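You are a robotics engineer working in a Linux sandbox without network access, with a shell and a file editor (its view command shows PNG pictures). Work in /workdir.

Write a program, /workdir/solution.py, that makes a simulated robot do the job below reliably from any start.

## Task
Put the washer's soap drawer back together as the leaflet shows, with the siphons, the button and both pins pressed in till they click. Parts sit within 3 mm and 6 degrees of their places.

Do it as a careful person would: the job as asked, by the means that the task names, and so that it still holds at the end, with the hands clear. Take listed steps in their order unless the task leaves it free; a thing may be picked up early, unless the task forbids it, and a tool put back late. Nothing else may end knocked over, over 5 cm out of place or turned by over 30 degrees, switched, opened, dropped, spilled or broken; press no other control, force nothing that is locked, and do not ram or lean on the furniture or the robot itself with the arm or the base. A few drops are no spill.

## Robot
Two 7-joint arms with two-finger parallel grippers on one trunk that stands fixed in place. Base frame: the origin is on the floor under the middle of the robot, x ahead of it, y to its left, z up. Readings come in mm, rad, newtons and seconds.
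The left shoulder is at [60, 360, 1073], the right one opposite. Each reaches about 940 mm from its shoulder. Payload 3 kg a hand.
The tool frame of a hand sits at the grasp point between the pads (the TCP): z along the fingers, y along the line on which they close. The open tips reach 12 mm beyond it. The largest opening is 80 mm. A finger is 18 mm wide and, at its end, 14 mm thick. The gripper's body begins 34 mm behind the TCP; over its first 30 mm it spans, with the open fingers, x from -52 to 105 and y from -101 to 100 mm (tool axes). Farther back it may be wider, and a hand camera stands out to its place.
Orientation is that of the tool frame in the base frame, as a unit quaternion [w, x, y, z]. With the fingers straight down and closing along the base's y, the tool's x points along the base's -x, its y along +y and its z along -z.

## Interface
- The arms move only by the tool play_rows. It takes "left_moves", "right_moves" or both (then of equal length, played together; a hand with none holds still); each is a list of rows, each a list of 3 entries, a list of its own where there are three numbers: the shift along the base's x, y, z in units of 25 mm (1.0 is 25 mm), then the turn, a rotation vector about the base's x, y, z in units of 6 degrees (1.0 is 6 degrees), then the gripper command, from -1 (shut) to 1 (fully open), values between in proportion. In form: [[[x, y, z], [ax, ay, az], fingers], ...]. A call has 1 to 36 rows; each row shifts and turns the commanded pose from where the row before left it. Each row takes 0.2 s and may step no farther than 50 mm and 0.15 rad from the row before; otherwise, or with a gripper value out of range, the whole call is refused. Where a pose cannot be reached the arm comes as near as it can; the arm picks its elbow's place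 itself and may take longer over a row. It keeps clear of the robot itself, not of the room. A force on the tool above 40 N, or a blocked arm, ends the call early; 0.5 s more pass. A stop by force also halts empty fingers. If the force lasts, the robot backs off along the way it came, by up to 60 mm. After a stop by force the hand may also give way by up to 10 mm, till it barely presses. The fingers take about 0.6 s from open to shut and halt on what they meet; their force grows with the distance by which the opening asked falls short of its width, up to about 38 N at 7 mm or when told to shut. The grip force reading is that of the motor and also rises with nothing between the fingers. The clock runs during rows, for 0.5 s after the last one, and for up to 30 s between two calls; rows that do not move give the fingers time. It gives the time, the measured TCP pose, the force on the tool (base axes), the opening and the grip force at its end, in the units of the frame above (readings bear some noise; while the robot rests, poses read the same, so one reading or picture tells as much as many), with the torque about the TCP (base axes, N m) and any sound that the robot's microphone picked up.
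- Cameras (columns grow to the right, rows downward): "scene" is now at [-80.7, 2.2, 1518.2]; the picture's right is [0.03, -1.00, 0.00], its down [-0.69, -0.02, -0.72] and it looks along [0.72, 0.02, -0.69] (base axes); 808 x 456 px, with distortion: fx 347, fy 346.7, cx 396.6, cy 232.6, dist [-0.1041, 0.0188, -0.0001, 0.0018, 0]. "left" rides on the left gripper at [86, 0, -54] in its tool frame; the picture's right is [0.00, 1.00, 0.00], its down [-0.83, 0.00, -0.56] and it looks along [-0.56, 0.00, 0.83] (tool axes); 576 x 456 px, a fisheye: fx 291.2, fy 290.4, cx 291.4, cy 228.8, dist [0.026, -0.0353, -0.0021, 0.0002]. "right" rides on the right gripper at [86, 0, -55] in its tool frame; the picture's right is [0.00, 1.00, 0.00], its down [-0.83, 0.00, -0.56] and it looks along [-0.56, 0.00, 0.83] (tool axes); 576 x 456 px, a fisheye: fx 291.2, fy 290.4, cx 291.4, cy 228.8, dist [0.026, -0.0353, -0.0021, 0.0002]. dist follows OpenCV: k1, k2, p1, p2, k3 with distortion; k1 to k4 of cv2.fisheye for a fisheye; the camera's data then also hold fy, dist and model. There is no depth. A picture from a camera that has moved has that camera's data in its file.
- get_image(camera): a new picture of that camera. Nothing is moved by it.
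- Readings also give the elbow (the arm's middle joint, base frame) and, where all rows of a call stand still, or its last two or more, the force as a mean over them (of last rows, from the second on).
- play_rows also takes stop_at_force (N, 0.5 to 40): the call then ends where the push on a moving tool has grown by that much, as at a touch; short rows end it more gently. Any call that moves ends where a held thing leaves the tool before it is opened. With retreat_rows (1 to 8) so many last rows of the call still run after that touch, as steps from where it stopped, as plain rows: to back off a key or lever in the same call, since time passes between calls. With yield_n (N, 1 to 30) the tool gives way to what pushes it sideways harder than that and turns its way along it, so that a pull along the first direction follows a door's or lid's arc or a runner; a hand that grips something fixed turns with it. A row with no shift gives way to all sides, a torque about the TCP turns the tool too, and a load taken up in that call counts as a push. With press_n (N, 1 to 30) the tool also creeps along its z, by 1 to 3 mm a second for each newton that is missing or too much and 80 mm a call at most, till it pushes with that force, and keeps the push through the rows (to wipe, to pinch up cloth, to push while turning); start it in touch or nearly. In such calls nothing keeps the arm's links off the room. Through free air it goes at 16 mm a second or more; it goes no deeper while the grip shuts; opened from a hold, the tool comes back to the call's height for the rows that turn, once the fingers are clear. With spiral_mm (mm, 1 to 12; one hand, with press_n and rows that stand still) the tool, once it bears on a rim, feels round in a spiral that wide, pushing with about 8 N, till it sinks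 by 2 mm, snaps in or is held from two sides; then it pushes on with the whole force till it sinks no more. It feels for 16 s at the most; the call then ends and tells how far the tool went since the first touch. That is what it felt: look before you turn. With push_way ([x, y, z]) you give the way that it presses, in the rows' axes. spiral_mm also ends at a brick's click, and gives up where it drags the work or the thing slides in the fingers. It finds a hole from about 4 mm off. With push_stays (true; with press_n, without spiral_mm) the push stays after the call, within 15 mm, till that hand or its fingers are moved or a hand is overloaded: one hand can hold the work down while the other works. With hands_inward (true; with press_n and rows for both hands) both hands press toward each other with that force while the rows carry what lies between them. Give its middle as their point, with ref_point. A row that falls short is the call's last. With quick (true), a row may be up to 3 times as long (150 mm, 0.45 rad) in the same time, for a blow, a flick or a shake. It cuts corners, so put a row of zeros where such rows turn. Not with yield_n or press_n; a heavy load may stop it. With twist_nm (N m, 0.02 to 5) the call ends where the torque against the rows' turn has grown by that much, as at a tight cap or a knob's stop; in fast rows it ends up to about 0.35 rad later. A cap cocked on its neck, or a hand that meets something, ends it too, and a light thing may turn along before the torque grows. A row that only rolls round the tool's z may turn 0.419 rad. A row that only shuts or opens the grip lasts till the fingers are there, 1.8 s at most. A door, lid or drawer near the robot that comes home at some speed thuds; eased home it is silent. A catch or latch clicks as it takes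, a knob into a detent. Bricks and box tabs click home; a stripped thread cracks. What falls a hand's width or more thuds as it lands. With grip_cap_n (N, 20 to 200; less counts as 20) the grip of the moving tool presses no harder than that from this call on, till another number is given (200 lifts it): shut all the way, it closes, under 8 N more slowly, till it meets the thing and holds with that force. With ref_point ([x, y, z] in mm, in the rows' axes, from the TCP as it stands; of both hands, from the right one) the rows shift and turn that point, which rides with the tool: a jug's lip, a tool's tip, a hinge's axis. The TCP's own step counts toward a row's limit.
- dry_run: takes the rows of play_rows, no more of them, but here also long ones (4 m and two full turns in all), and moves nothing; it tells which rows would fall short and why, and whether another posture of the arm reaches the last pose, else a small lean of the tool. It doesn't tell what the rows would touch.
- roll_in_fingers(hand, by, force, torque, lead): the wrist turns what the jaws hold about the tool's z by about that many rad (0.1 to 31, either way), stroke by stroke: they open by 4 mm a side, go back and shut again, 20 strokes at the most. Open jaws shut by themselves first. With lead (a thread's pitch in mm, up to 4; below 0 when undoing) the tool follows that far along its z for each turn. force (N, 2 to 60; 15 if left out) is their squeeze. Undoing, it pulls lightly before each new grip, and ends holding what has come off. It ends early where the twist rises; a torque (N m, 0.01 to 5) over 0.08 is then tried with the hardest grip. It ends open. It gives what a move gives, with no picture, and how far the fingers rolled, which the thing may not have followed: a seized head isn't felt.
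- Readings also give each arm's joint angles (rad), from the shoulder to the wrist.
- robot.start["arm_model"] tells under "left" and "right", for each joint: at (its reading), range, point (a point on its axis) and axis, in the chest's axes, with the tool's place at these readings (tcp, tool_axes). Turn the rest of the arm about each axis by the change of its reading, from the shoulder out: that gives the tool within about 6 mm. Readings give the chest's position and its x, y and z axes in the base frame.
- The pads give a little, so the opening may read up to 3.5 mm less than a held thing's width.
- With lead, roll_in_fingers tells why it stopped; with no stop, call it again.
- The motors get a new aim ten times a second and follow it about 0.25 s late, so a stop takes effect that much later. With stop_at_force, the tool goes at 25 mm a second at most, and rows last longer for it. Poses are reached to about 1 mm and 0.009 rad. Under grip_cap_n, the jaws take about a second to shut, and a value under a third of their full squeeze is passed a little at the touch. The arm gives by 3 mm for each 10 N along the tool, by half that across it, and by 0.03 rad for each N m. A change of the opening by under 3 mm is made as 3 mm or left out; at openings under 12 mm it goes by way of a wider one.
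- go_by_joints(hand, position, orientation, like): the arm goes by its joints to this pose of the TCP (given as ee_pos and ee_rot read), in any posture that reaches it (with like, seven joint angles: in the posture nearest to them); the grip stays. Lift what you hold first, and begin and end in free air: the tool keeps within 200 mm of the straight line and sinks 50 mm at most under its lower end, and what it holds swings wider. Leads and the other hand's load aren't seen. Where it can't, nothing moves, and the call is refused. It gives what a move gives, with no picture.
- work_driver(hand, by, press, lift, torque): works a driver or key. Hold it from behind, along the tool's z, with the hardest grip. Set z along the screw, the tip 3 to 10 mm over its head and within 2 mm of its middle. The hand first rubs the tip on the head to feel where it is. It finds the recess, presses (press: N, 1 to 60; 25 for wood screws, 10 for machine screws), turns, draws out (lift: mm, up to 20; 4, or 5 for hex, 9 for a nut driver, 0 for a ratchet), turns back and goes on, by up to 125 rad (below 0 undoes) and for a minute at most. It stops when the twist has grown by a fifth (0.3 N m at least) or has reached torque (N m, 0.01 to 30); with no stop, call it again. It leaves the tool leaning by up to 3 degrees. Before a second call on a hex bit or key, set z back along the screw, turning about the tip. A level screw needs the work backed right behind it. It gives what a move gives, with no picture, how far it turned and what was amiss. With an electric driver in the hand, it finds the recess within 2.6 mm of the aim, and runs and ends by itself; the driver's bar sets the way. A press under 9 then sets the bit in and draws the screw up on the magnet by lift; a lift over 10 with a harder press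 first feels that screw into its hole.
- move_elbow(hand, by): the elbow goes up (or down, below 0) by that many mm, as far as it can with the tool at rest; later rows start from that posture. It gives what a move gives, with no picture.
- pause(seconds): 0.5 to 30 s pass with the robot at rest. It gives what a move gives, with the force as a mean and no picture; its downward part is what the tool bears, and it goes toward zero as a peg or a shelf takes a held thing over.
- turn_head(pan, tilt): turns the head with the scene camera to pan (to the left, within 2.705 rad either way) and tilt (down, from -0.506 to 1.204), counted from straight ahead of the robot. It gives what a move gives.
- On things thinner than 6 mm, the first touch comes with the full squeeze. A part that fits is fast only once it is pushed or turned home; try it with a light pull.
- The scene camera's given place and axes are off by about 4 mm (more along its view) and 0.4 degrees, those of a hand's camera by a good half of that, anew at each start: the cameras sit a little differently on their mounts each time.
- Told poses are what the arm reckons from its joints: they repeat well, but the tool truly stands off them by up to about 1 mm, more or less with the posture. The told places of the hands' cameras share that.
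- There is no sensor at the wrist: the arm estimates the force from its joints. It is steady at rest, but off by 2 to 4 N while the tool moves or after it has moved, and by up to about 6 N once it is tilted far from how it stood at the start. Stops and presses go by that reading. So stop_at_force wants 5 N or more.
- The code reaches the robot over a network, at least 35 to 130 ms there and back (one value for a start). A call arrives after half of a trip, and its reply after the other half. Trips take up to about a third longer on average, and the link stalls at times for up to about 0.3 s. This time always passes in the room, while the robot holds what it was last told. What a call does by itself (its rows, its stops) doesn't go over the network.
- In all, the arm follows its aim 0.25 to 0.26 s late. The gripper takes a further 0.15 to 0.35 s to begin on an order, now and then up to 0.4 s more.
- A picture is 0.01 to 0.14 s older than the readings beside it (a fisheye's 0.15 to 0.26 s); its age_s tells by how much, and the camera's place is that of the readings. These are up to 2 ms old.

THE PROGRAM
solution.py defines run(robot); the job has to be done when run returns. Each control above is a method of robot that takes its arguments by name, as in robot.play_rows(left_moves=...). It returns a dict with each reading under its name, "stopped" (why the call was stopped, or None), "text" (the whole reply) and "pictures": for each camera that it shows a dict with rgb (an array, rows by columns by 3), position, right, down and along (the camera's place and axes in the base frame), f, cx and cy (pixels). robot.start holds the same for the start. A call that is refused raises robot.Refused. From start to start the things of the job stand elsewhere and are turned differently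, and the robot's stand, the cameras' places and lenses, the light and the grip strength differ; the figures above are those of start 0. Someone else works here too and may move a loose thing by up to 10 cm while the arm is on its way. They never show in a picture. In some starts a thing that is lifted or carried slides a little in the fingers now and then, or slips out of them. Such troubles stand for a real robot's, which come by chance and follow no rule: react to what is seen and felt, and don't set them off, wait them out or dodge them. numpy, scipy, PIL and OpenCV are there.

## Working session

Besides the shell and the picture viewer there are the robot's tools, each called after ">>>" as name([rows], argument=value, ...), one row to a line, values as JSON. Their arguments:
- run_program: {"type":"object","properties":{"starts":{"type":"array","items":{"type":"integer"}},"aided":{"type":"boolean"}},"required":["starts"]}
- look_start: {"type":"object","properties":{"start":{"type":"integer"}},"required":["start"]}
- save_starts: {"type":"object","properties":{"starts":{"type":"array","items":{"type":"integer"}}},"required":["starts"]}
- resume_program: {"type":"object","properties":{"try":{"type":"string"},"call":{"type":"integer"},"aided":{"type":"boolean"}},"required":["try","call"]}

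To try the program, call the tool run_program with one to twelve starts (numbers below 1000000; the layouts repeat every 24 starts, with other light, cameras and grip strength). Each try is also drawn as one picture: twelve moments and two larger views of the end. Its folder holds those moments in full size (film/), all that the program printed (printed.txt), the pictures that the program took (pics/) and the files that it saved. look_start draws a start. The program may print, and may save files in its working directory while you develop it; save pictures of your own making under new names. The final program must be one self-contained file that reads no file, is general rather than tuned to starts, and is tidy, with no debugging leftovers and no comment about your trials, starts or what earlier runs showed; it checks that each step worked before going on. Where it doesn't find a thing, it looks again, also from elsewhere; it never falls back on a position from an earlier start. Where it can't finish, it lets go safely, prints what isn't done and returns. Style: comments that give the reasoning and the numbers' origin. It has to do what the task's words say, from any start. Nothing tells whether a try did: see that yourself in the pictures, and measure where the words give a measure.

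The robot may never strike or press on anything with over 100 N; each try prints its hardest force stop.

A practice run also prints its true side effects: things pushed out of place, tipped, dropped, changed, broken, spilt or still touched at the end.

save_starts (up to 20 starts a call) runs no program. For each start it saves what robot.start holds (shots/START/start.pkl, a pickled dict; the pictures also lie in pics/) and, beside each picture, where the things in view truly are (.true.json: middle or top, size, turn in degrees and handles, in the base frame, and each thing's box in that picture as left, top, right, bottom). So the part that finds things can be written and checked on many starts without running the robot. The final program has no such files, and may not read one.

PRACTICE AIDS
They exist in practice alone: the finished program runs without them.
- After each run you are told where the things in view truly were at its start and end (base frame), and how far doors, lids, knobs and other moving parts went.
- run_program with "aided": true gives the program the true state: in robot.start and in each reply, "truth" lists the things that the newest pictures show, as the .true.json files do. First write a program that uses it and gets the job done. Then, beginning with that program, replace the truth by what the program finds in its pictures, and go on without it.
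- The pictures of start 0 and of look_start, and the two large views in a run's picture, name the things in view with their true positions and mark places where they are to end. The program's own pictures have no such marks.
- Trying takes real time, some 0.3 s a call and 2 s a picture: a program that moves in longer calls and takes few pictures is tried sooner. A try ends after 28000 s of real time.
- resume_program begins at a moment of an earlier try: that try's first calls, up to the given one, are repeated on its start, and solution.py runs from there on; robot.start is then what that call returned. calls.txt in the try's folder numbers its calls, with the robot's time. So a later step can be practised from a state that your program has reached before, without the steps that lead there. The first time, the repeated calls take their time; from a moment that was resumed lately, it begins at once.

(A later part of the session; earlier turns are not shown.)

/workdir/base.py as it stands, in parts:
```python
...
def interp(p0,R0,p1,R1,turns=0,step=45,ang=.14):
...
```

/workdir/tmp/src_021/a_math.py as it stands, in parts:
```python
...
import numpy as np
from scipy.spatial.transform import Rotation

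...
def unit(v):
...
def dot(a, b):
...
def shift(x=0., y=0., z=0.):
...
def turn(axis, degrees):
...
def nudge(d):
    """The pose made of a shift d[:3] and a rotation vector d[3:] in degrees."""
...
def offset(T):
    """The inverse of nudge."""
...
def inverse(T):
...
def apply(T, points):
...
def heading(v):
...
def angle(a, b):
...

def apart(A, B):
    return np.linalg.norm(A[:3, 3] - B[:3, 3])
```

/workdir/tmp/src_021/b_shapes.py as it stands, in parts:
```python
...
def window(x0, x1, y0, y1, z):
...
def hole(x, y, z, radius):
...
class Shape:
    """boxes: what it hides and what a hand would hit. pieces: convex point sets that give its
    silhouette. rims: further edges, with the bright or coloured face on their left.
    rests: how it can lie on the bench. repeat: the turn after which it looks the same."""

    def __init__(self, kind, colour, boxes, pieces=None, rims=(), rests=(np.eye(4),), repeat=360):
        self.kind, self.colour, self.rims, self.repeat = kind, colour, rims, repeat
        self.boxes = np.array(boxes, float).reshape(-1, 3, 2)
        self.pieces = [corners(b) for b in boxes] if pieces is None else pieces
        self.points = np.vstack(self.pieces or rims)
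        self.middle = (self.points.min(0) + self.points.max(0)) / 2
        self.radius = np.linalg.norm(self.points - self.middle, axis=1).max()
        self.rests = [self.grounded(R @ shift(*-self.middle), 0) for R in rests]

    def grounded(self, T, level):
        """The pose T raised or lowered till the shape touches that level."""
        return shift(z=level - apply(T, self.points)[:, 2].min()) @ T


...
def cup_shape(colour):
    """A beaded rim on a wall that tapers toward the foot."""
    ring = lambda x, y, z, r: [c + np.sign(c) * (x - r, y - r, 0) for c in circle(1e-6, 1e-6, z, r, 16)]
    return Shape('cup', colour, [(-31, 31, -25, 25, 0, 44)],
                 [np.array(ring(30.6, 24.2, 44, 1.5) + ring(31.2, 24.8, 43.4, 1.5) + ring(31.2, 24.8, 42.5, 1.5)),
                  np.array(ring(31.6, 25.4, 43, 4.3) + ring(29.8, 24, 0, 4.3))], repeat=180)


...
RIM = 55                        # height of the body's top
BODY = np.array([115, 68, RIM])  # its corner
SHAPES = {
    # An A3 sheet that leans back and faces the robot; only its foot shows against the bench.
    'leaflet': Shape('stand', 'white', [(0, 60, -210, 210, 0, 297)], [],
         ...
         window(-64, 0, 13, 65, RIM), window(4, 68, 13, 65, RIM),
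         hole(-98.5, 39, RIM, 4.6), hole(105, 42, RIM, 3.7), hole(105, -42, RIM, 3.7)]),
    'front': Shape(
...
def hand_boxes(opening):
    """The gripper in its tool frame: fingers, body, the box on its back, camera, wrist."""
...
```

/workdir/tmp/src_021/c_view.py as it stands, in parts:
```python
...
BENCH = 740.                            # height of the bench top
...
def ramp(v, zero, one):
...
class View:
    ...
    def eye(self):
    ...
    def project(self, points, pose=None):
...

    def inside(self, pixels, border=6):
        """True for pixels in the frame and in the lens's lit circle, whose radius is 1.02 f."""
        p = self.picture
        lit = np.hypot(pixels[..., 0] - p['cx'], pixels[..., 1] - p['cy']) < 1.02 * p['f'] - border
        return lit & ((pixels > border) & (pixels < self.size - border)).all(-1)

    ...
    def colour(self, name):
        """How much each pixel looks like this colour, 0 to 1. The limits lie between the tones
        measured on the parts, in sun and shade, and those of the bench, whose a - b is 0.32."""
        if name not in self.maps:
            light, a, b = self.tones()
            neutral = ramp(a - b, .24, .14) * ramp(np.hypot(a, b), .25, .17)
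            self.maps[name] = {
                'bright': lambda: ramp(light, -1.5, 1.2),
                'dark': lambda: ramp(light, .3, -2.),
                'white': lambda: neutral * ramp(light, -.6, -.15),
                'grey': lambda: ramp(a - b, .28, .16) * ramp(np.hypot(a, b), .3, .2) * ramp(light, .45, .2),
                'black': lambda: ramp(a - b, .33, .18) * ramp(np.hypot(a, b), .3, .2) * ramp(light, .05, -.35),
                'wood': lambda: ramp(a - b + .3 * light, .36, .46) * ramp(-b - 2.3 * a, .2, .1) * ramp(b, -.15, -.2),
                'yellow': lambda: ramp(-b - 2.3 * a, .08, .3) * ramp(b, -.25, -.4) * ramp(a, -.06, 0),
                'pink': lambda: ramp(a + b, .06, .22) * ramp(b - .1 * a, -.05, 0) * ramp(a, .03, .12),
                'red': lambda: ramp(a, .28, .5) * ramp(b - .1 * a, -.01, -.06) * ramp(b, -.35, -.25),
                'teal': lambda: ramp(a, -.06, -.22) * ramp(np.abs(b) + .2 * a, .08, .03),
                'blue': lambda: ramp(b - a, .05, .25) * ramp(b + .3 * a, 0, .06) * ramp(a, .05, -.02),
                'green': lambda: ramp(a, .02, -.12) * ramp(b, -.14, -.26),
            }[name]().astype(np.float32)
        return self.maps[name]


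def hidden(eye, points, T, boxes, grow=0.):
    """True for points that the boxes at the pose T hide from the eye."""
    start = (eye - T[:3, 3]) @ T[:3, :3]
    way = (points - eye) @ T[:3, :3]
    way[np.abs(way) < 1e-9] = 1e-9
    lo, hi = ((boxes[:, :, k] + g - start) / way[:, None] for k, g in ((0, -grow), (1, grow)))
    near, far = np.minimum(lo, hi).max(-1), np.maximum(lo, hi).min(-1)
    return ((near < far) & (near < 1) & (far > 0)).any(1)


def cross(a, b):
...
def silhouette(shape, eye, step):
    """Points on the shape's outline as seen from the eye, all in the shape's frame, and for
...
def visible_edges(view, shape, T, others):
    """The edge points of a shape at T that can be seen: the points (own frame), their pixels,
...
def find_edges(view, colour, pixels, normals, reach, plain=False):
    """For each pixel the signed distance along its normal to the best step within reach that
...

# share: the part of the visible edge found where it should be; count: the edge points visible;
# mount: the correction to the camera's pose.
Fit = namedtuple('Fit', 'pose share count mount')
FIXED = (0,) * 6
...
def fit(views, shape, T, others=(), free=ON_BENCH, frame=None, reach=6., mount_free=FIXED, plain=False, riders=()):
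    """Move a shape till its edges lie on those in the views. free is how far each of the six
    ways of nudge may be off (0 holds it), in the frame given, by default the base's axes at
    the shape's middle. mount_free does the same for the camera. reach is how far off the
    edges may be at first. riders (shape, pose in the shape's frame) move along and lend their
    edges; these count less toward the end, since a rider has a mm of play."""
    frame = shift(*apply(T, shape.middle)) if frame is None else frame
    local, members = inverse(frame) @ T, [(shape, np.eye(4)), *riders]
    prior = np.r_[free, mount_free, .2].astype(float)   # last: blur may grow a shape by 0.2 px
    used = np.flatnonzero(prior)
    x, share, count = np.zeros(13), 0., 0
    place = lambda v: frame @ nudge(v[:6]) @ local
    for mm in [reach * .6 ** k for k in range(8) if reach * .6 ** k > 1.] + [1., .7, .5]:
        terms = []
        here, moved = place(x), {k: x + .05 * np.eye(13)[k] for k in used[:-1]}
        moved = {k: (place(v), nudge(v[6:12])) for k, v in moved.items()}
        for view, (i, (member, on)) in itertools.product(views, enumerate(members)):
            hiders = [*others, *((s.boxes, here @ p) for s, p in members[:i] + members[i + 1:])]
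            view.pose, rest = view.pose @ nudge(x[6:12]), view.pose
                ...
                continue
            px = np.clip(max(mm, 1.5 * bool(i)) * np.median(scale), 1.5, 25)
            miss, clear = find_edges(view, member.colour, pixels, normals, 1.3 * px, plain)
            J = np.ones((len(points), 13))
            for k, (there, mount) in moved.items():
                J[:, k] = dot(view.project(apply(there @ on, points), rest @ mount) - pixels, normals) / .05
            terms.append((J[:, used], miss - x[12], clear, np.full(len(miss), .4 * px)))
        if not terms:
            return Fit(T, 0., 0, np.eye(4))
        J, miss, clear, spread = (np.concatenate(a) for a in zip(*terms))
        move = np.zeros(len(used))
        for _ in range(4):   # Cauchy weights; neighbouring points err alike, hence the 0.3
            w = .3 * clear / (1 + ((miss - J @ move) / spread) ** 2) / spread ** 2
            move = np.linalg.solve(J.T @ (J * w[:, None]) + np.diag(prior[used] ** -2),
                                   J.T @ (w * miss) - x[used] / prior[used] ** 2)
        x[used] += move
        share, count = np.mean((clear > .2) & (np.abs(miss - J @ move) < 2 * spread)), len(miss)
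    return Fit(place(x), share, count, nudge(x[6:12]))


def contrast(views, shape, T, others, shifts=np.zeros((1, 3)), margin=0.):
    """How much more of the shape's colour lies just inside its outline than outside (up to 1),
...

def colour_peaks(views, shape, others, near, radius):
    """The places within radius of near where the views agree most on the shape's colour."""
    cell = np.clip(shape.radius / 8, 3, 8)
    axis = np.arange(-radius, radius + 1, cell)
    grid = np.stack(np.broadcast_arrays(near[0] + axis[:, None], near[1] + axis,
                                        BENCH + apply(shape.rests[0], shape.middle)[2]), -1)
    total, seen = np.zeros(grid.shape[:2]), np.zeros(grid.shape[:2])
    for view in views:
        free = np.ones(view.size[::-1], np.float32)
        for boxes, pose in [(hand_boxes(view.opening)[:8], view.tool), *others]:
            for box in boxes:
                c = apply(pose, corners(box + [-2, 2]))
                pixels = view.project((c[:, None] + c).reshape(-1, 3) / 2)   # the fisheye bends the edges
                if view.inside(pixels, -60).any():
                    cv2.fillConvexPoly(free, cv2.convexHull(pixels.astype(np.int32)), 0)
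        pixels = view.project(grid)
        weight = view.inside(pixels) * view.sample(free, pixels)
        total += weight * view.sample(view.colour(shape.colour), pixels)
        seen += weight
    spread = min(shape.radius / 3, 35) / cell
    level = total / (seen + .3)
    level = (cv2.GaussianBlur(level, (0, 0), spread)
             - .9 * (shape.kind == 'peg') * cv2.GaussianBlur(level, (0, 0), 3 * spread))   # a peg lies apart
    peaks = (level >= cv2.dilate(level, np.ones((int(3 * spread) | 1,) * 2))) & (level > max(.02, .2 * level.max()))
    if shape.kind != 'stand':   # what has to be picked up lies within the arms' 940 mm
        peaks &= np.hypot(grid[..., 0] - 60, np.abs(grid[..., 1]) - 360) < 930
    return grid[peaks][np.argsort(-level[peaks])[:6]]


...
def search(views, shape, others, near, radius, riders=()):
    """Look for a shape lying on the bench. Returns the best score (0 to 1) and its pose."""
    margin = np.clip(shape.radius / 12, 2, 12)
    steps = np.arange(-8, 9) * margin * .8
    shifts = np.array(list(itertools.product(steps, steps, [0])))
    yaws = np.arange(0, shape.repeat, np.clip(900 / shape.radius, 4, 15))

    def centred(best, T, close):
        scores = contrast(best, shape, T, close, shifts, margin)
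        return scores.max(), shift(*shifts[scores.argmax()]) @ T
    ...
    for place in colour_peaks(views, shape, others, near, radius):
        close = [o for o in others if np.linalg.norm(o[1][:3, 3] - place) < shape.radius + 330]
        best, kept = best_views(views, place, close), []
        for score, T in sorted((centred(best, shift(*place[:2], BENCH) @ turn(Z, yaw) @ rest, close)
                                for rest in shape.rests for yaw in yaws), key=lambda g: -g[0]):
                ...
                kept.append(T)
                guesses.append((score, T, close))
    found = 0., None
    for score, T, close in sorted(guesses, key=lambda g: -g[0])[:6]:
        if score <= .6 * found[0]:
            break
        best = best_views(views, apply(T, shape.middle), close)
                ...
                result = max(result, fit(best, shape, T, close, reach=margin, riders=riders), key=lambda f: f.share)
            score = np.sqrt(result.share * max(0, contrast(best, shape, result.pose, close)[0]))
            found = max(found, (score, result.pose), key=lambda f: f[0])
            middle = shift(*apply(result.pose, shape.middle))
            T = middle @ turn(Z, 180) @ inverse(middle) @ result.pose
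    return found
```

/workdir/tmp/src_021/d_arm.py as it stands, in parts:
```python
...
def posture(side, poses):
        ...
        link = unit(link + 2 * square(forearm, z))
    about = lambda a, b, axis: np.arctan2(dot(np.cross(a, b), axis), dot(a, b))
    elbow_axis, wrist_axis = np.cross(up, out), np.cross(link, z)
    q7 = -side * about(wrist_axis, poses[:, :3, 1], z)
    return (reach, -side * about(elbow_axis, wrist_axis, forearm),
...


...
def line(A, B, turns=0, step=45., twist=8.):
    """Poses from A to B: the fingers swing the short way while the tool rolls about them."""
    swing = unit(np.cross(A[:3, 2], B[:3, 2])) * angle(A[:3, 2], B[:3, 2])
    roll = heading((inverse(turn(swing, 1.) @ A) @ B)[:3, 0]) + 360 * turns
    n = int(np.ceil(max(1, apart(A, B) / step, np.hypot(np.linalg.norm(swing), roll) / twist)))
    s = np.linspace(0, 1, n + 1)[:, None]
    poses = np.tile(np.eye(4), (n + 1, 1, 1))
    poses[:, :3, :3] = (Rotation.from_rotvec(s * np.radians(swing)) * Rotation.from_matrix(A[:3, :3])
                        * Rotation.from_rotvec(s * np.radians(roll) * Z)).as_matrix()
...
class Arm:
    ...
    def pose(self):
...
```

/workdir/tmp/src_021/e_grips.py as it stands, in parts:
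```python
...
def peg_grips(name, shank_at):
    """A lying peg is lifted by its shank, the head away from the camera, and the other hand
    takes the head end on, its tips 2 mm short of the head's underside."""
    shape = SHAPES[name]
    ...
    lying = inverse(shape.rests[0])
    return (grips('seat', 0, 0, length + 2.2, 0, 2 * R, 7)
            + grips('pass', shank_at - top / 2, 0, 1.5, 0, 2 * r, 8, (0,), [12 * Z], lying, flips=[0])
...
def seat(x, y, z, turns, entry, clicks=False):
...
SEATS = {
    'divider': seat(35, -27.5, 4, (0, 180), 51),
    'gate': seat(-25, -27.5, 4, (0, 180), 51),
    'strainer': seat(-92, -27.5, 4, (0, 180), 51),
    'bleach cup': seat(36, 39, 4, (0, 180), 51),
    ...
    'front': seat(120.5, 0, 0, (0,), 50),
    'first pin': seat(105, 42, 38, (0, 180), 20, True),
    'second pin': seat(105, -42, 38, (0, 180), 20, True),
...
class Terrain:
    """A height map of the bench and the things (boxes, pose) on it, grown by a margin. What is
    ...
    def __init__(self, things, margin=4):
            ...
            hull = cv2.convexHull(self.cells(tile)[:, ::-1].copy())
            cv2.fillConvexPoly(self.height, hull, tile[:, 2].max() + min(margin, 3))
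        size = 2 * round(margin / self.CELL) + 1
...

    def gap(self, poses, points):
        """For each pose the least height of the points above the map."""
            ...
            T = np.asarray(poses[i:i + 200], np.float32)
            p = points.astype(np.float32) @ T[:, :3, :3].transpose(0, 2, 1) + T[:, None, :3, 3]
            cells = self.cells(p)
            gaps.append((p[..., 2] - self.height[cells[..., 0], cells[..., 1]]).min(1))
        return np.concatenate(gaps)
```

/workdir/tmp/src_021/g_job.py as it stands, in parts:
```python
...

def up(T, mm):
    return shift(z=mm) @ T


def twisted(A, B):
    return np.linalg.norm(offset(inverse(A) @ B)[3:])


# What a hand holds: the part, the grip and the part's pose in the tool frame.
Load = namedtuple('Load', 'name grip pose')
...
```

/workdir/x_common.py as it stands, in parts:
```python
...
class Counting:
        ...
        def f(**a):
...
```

```bash
cd /workdir; python - <<'EOF'
import re
def sub(f,a,b,n=1):
    s=open(f).read(); assert s.count(a)>=1,(f,a); assert n==0 or s.count(a)==n,(f,a,s.count(a)); open(f,'w').write(s.replace(a,b))
A,B,C,D,E,F,G=['src/'+x for x in 'a_math.py b_shapes.py c_view.py d_arm.py e_grips.py f_plan.py g_job.py'.split()]
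sub(A,"from scipy.spatial.transform","from scipy.spatial import ConvexHull\nfrom scipy.spatial.transform")
sub(A,'''def apart(A, B):
    return np.linalg.norm(A[:3, 3] - B[:3, 3])
''','''def apart(A, B):
    return np.linalg.norm(A[:3, 3] - B[:3, 3])


def twisted(A, B):
    return np.linalg.norm(offset(inverse(A) @ B)[3:])


def swing(a, b):
    """The rotation vector that turns the direction a into b the short way."""
    return unit(np.cross(a, b)) * angle(a, b)


def about(point, T):
    """The turn T made about this point."""
    return shift(*point) @ T @ shift(*-np.asarray(point))


def up(T, mm):
    return shift(z=mm) @ T


def drawn_back(T, mm):
    return T @ shift(z=-mm)
''')
sub(G,'''def up(T, mm):
    return shift(z=mm) @ T


def twisted(A, B):
    return np.linalg.norm(offset(inverse(A) @ B)[3:])


''','')
# shapes
sub(B,'''    """boxes: what it hides and what a hand would hit. pieces: convex point sets that give its
    silhouette. rims: further edges, with the bright or coloured face on their left.
    rests: how it can lie on the bench. repeat: the turn after which it looks the same."""

    def __init__(self, kind, colour, boxes, pieces=None, rims=(), rests=(np.eye(4),), repeat=360):
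        self.kind, self.colour, self.rims, self.repeat = kind, colour, rims, repeat
        self.boxes = np.array(boxes, float).reshape(-1, 3, 2)
''','''    """boxes: what it hides and what a hand would hit. walls: the same with its hollows left open.
    pieces: convex point sets that give its silhouette. rims: further edges, with the bright or
    coloured face on their left. rests: how it usually lies on the bench. repeat: the turn after
    which it looks the same."""

    def __init__(self, kind, colour, boxes, pieces=None, rims=(), rests=(np.eye(4),), repeat=360, walls=None):
        self.kind, self.colour, self.rims, self.repeat = kind, colour, rims, repeat
        self.boxes, self.walls = (np.array(b, float).reshape(-1, 3, 2) for b in (boxes, walls or boxes))
''')
sub(B,'''ring(29.8, 24, 0, 4.3))], repeat=180)''','''ring(29.8, 24, 0, 4.3))], repeat=180,
                 walls=[(-31, 31, -25, 25, 0, 2), (-5, 5, -5, 5, 0, 39), (-31, 31, -25, -22, 0, 44),
                        (-31, 31, 22, 25, 0, 44), (-31, -28, -25, 25, 0, 44), (28, 31, -25, 25, 0, 44)])''')
sub(B,'''hole(105, 42, RIM, 3.7), hole(105, -42, RIM, 3.7)]),''','''hole(105, 42, RIM, 3.7), hole(105, -42, RIM, 3.7)],
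        walls=[(-115, 115, -68, 68, 0, 4), (95, 115, -68, 68, 0, RIM), (115, 122, -20, 20, 0, 50),
               *((-115, 95, y, y + 3, 0, RIM) for y in (-68, 10, 65)),                      # long walls
               *((x0, x1, 10, 68, 0, RIM) for x0, x1 in ((-115, -64), (0, 4), (68, 95))),   # round the cups' bays
               *((x - 5, x + 5, y, y + 4, 0, RIM) for x in GROOVES for y in (-65, 6)),      # ribs
               *((x - 3, x + 3, 36, 42, 0, 64) for x in (-76, 80))]),                       # studs''')
sub(B,'''BODY = np.array([115, 68, RIM])  # its corner
''','''BODY = np.array([115, 68, RIM])  # its corner
GROOVES = 35, -25, -92          # where the plates stand along it
''')
sub(E,"seat(35, -27.5","seat(GROOVES[0], -27.5"); sub(E,"seat(-25, -27.5","seat(GROOVES[1], -27.5"); sub(E,"seat(-92, -27.5","seat(GROOVES[2], -27.5")
sub(E,"42, 38, (0, 180), 20, True)","42, 39.5, (0, 180), 18.5, True)",2)
sub(E,"its tips 2 mm short","its tips 3 mm short"); sub(E,"length + 2.2","length + 3.2")
sub(E,"min(margin, 3))","min(margin - 2, 3))")
# view
sub(C,'''def hidden(eye, points, T, boxes, grow=0.):
    """True for points that the boxes at the pose T hide from the eye."""
    start = (eye - T[:3, 3]) @ T[:3, :3]
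    way = (points - eye) @ T[:3, :3]
    way[np.abs(way) < 1e-9] = 1e-9
    lo, hi = ((boxes[:, :, k] + g - start) / way[:, None] for k, g in ((0, -grow), (1, grow)))
    near, far = np.minimum(lo, hi).max(-1), np.maximum(lo, hi).min(-1)
    return ((near < far) & (near < 1) & (far > 0)).any(1)
''','''def first_hit(eye, rays, T, boxes, grow=0.):
    """How many times its length each ray goes from the eye till it meets the boxes at the pose T."""
    start = (eye - T[:3, 3]) @ T[:3, :3]
    way = rays @ T[:3, :3]
    way[np.abs(way) < 1e-9] = 1e-9
    lo, hi = ((boxes[:, :, k] + g - start) / way[:, None] for k, g in ((0, -grow), (1, grow)))
    near, far = np.minimum(lo, hi).max(-1), np.maximum(lo, hi).min(-1)
    return np.where((near < far) & (far > 0), near, np.inf).min(1)


def hidden(eye, points, T, boxes, grow=0.):
    return first_hit(eye, points - eye, T, boxes, grow) < 1
''')
sub(C,'''    def inside(self, pixels''','''    def rays(self, pixels):
        """The inverse of project, as unit vectors."""
        p, t = self.picture, np.linspace(0, 1.45, 200)
        flat = (pixels - [p['cx'], p['cy']]) / [p['f'], p['fy']]
        t = np.interp(np.linalg.norm(flat, axis=1), t * np.polyval([*p['dist'][3::-1], 1], t * t), t)
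        return np.c_[unit(flat) * np.sin(t)[:, None], np.cos(t)] @ self.pose[:3, :3].T

    def inside(self, pixels''')
sub(C,'''# share: the part of the visible edge found where it should be; count: the edge points visible;
# mount: the correction to the camera's pose.
Fit = namedtuple('Fit', 'pose share count mount')''','''# share: the part of the visible edge found where it should be; rough: the same within about a mm;
# count: the edge points visible; mount: the correction to the camera's pose.
Fit = namedtuple('Fit', 'pose share rough count mount')''')
sub(C,"x, share, count = np.zeros(13), 0., 0","x, shares = np.zeros(13), []")
sub(C,"return Fit(T, 0., 0, np.eye(4))","return Fit(T, 0., 0., 0, np.eye(4))")
sub(C,'''        share, count = np.mean((clear > .2) & (np.abs(miss - J @ move) < 2 * spread)), len(miss)
    return Fit(place(x), share, count, nudge(x[6:12]))''','''        shares.append(np.mean((clear > .2) & (np.abs(miss - J @ move) < 2 * spread)))
    return Fit(place(x), shares[-1], max(shares[-3:]), len(miss), nudge(x[6:12]))''')
sub(C,"ramp(b - .1 * a, -.05, 0) * ramp(a, .03, .12)","ramp(b - .1 * a, -.08, -.02) * ramp(a, .03, .12)")
sub(C,'''            middle = shift(*apply(result.pose, shape.middle))
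            T = middle @ turn(Z, 180) @ inverse(middle) @ result.pose
''','''            T = about(apply(result.pose, shape.middle), turn(Z, 180)) @ result.pose
''')
sub(C,'''            score = np.sqrt(result.share * max(0, contrast(best, shape, result.pose, close)[0]))
            found = max(found, (score, result.pose), key=lambda f: f[0])
''','''            found = max(found, rated(best, shape, result, close), key=lambda f: f.score)
''')
sub(C,"    found = 0., None\n","    found = Found(0., None)\n"); sub(C,".6 * found[0]",".6 * found.score")
sub(C,'''def colour_peaks(''','''Found = namedtuple('Found', 'score pose')


def rated(views, shape, result, others):
    """A fit's pose with a score from 0 to 1 for its edges and its colour together."""
    return Found(np.sqrt(result.share * max(0, contrast(views, shape, result.pose, others)[0])), result.pose)


def colour_peaks(''')
sub(C,'''"""Look for a shape lying on the bench. Returns the best score (0 to 1) and its pose."""''','''"""Look for a shape that lies on the bench in its usual way."""''')
sub(D,'''    swing = unit(np.cross(A[:3, 2], B[:3, 2])) * angle(A[:3, 2], B[:3, 2])
    roll = heading((inverse(turn(swing, 1.) @ A) @ B)[:3, 0]) + 360 * turns
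    n = int(np.ceil(max(1, apart(A, B) / step, np.hypot(np.linalg.norm(swing), roll) / twist)))''','''    tilt = swing(A[:3, 2], B[:3, 2])
    roll = heading((inverse(turn(tilt, 1.) @ A) @ B)[:3, 0]) + 360 * turns
    n = int(np.ceil(max(1, apart(A, B) / step, np.hypot(np.linalg.norm(tilt), roll) / twist)))''')
sub(D,"s * np.radians(swing)","s * np.radians(tilt)")
sub(D,"    about = lambda a, b, axis","    between = lambda a, b, axis"); sub(D,"-side * about(","-side * between(",2)
EOF
cat > src/c_wiew_seek.py <<'EOF'
# ------------------------------------------------- a part that lies anyhow

@functools.lru_cache(None)
def surface(shape, count):
    """Points spread evenly over a shape, their outward normals and the area that each stands for."""
    hulls = [ConvexHull(piece) for piece in shape.pieces]
    triangles = np.vstack([hull.points[hull.simplices] for hull in hulls])
    total = np.cumsum(areas(triangles))
    i = np.searchsorted(total, (np.arange(count) + .5) * total[-1] / count)
    points = np.einsum('ij,ijk->ik', np.random.default_rng(0).dirichlet((1, 1, 1), count), triangles[i])
    normals = np.vstack([hull.equations[:, :3] for hull in hulls])[i]
    free = np.all([((points + .1 * normals) @ h.equations[:, :3].T + h.equations[:, 3]).max(1) > 0 for h in hulls], 0)
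    return points[free], normals[free], total[-1] / count


def areas(triangles):
    return np.linalg.norm(cross(triangles[:, 1] - triangles[:, 0], triangles[:, 2] - triangles[:, 0]), axis=1) / 2


def witness(view, colour, others, alike):
    """A function that tells what the view says of points: 1 if it shows the colour there, -1 if
    not, 0 if they are hidden or in front of one of the things alike, which have that colour too."""
    pixels = np.stack(np.meshgrid(*(np.arange(0, n, 2) for n in view.size)), -1)
    rays = view.rays(pixels.reshape(-1, 2))
    reach = lambda things, grow: np.min([np.full(len(rays), np.inf)] + [
        first_hit(view.eye, rays, T, boxes, grow) for boxes, T in things], 0).reshape(pixels.shape[:2])
    depth = reach([(hand_boxes(view.opening)[:8], view.tool), *others], 0)
    says = (2 * view.colour(colour)[::2, ::2] - 1) * view.inside(pixels) * (reach(alike, 2) >= depth)

    def ask(points):
        u, v = np.clip(view.project(points) / 2 + .5, 0, np.subtract(says.shape[::-1], 1)).astype(int).T
        return says[v, u].T * (np.linalg.norm(points - view.eye, axis=-1) < depth[v, u].T)
    return ask


def likely_poses(views, shape, others, alike, near, radius):
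    """Poses of any tilt in which the shape covers most of its colour and least of anything else.
    Random poses round the places that show the colour from all sides climb to the nearest best."""
    rng, ground = np.random.default_rng(0), Terrain(others, 2)
    witnesses = [witness(view, shape.colour, others, alike) for view in views]
    cell = np.arange(-radius, radius, 4)
    grid = np.stack(np.meshgrid(near[0] + cell, near[1] + cell, BENCH + np.arange(2, 110, 4)), -1).reshape(-1, 3)
    grid = grid[ground.above(grid) > 0]
    votes = np.array([ask(grid) for ask in witnesses])
    weight = np.maximum(0, votes.sum(0) + 2 * votes.min(0).clip(None, 0) - 1) ** 2
    if not weight.any():
        return []
    points, normals, _ = surface(shape, 260)
    points = points - shape.middle

    def worth(turns, places):
        R = turns.as_matrix().transpose(0, 2, 1)
        p, n = points @ R + places[:, None], normals @ R
        seen = sum(ask(p) * np.maximum(0, dot(n, unit(view.eye - p))) for view, ask in zip(views, witnesses))
        return (seen - len(views) * ramp(ground.above(p), -2, -8)).sum(1)

    turns = Rotation.random(3000, random_state=rng)
    places = grid[rng.choice(len(grid), 3000, p=weight / weight.sum())] + rng.normal(0, shape.radius / 5, (3000, 3))
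    scores = worth(turns, places)
    flips = Rotation.from_rotvec(np.pi * np.vstack([np.eye(3), np.zeros((17, 3))]))   # now and then end for end
    for size in np.geomspace(1, .06, 22):
        kept = np.repeat(np.argsort(-scores)[:int(20 + 130 * size ** 2)], 10)
        steps = rng.normal(0, size, (len(kept), 6)) * (rng.random((len(kept), 6)) < .5)
        flipped = rng.integers(0, 20, len(kept))
        steps[::10], flipped[::10] = 0, 19
        turns = turns[kept] * Rotation.from_rotvec(.5 * steps[:, 3:]) * flips[flipped]
        places = places[kept] + shape.radius / 4 * steps[:, :3]
        scores = worth(turns, places)
        best = scores.reshape(-1, 10).argmax(1) + np.arange(0, len(kept), 10)
        turns, places, scores = turns[best], places[best], scores[best]
    poses = []
    for i in np.argsort(-scores):
        T = nudge(np.r_[places[i], np.degrees(turns[i].as_rotvec())]) @ shift(*-shape.middle)
        if scores[i] > .7 * scores.max() and all(mismatch(shape, T, other) > 4 for other in poses):
            poses.append(T)
    return poses[:5]


def mismatch(shape, A, B):
    """How far the shape at A sticks out of itself at B; 0 for poses that look the same."""
    return np.linalg.norm(apply(A, shape.points)[:, None] - apply(B, shape.points), axis=-1).min(1).max()


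def flat_on_bench(shape, T):
    """The pose with a face of the shape's hull on the bench if T lies within 5 degrees and 3 mm of it."""
    hull = ConvexHull(shape.points)
    normals = hull.equations[:, :3] @ T[:3, :3].T
    size = areas(hull.points[hull.simplices]) * (angle(normals, -Z) < 5)
    flat = about(apply(T, shape.middle), turn(swing(normals[size.argmax()], -Z), 1.)) @ T
    if size.max() > 5 and apart(flat, shape.grounded(flat, BENCH)) < 3:
        return shape.grounded(flat, BENCH)


def mouth_shows(views, cup, T, others):
    """A cup's outline is the same either way up. Above 0 if the inside of its rim shows at T's mouth."""
    total = 0
    mouth = Shape('mouth', cup.colour, cup.walls.reshape(-1, 6).tolist(), [], [window(-28, 28, -22, 22, 44)])
    for view in views:
        points, pixels, normals, _ = visible_edges(view, mouth, T, others)
        if len(points):
            total += np.sum((find_edges(view, cup.colour, pixels, normals, 1.5, True)[1] > .1) - .35)
    return total


def seek(views, shape, others, alike, near, radius):
    """Look for a part that may lie on anything, at any tilt."""
    found = Found(0., None)
    for T in likely_poses(views, shape, others, alike, near, radius):
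        result = fit(views, shape, T, others, (5, 5, 5, 8, 8, 8), reach=3)
        flat = flat_on_bench(shape, result.pose)
        if flat is not None:
            result = fit(views, shape, flat, others, reach=2)
        found = max(found, rated(views, shape, result, others), key=lambda f: f.score)
    if shape.kind == 'cup' and found.score:
        ends = found.pose, found.pose @ about(shape.middle, turn(X, 180))
        return found._replace(pose=max(ends, key=lambda T: mouth_shows(views, shape, T, others)))
    return found


EOF
python - <<'EOF'
def sub(f,a,b,n=1):
    s=open(f).read(); assert s.count(a)>=1,(f,a); assert n==0 or s.count(a)==n,(f,a,s.count(a)); open(f,'w').write(s.replace(a,b))
E='/workdir/src/e_grips.py'
sub(E,'''    def gap(self, poses, points):''','''    def above(self, points):
        cells = self.cells(points)
        return points[..., 2] - self.height[cells[..., 0], cells[..., 1]]

    def gap(self, poses, points):''')
sub(E,'''            p = points.astype(np.float32) @ T[:, :3, :3].transpose(0, 2, 1) + T[:, None, :3, 3]
            cells = self.cells(p)
            gaps.append((p[..., 2] - self.height[cells[..., 0], cells[..., 1]]).min(1))
''','''            gaps.append(self.above(points.astype(np.float32) @ T[:, :3, :3].transpose(0, 2, 1) + T[:, None, :3, 3]).min(1))
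''')
EOF
ls runs/019_start11 runs/021_start33 | grep -i "survey\|cp_"
```

```text
cp_bleachcup.pkl
cp_bleachsiphon.pkl
cp_body.pkl
cp_button.pkl
cp_cover.pkl
cp_divider.pkl
cp_dump.pkl
cp_gate.pkl
cp_softenercup.pkl
cp_softenersiphon.pkl
cp_strainer.pkl
v066_survey.pkl
v067_survey.pkl
v068_survey.pkl
v069_survey.pkl
v070_survey.pkl
v071_survey.pkl
v072_survey.pkl
v073_survey.pkl
cp_bleachcup.pkl
cp_body.pkl
cp_divider.pkl
cp_dump.pkl
cp_gate.pkl
cp_strainer.pkl
v024_survey.pkl
v025_survey.pkl
v026_survey.pkl
v027_survey.pkl
v028_survey.pkl
v029_survey.pkl
v030_survey.pkl
v031_survey.pkl
```

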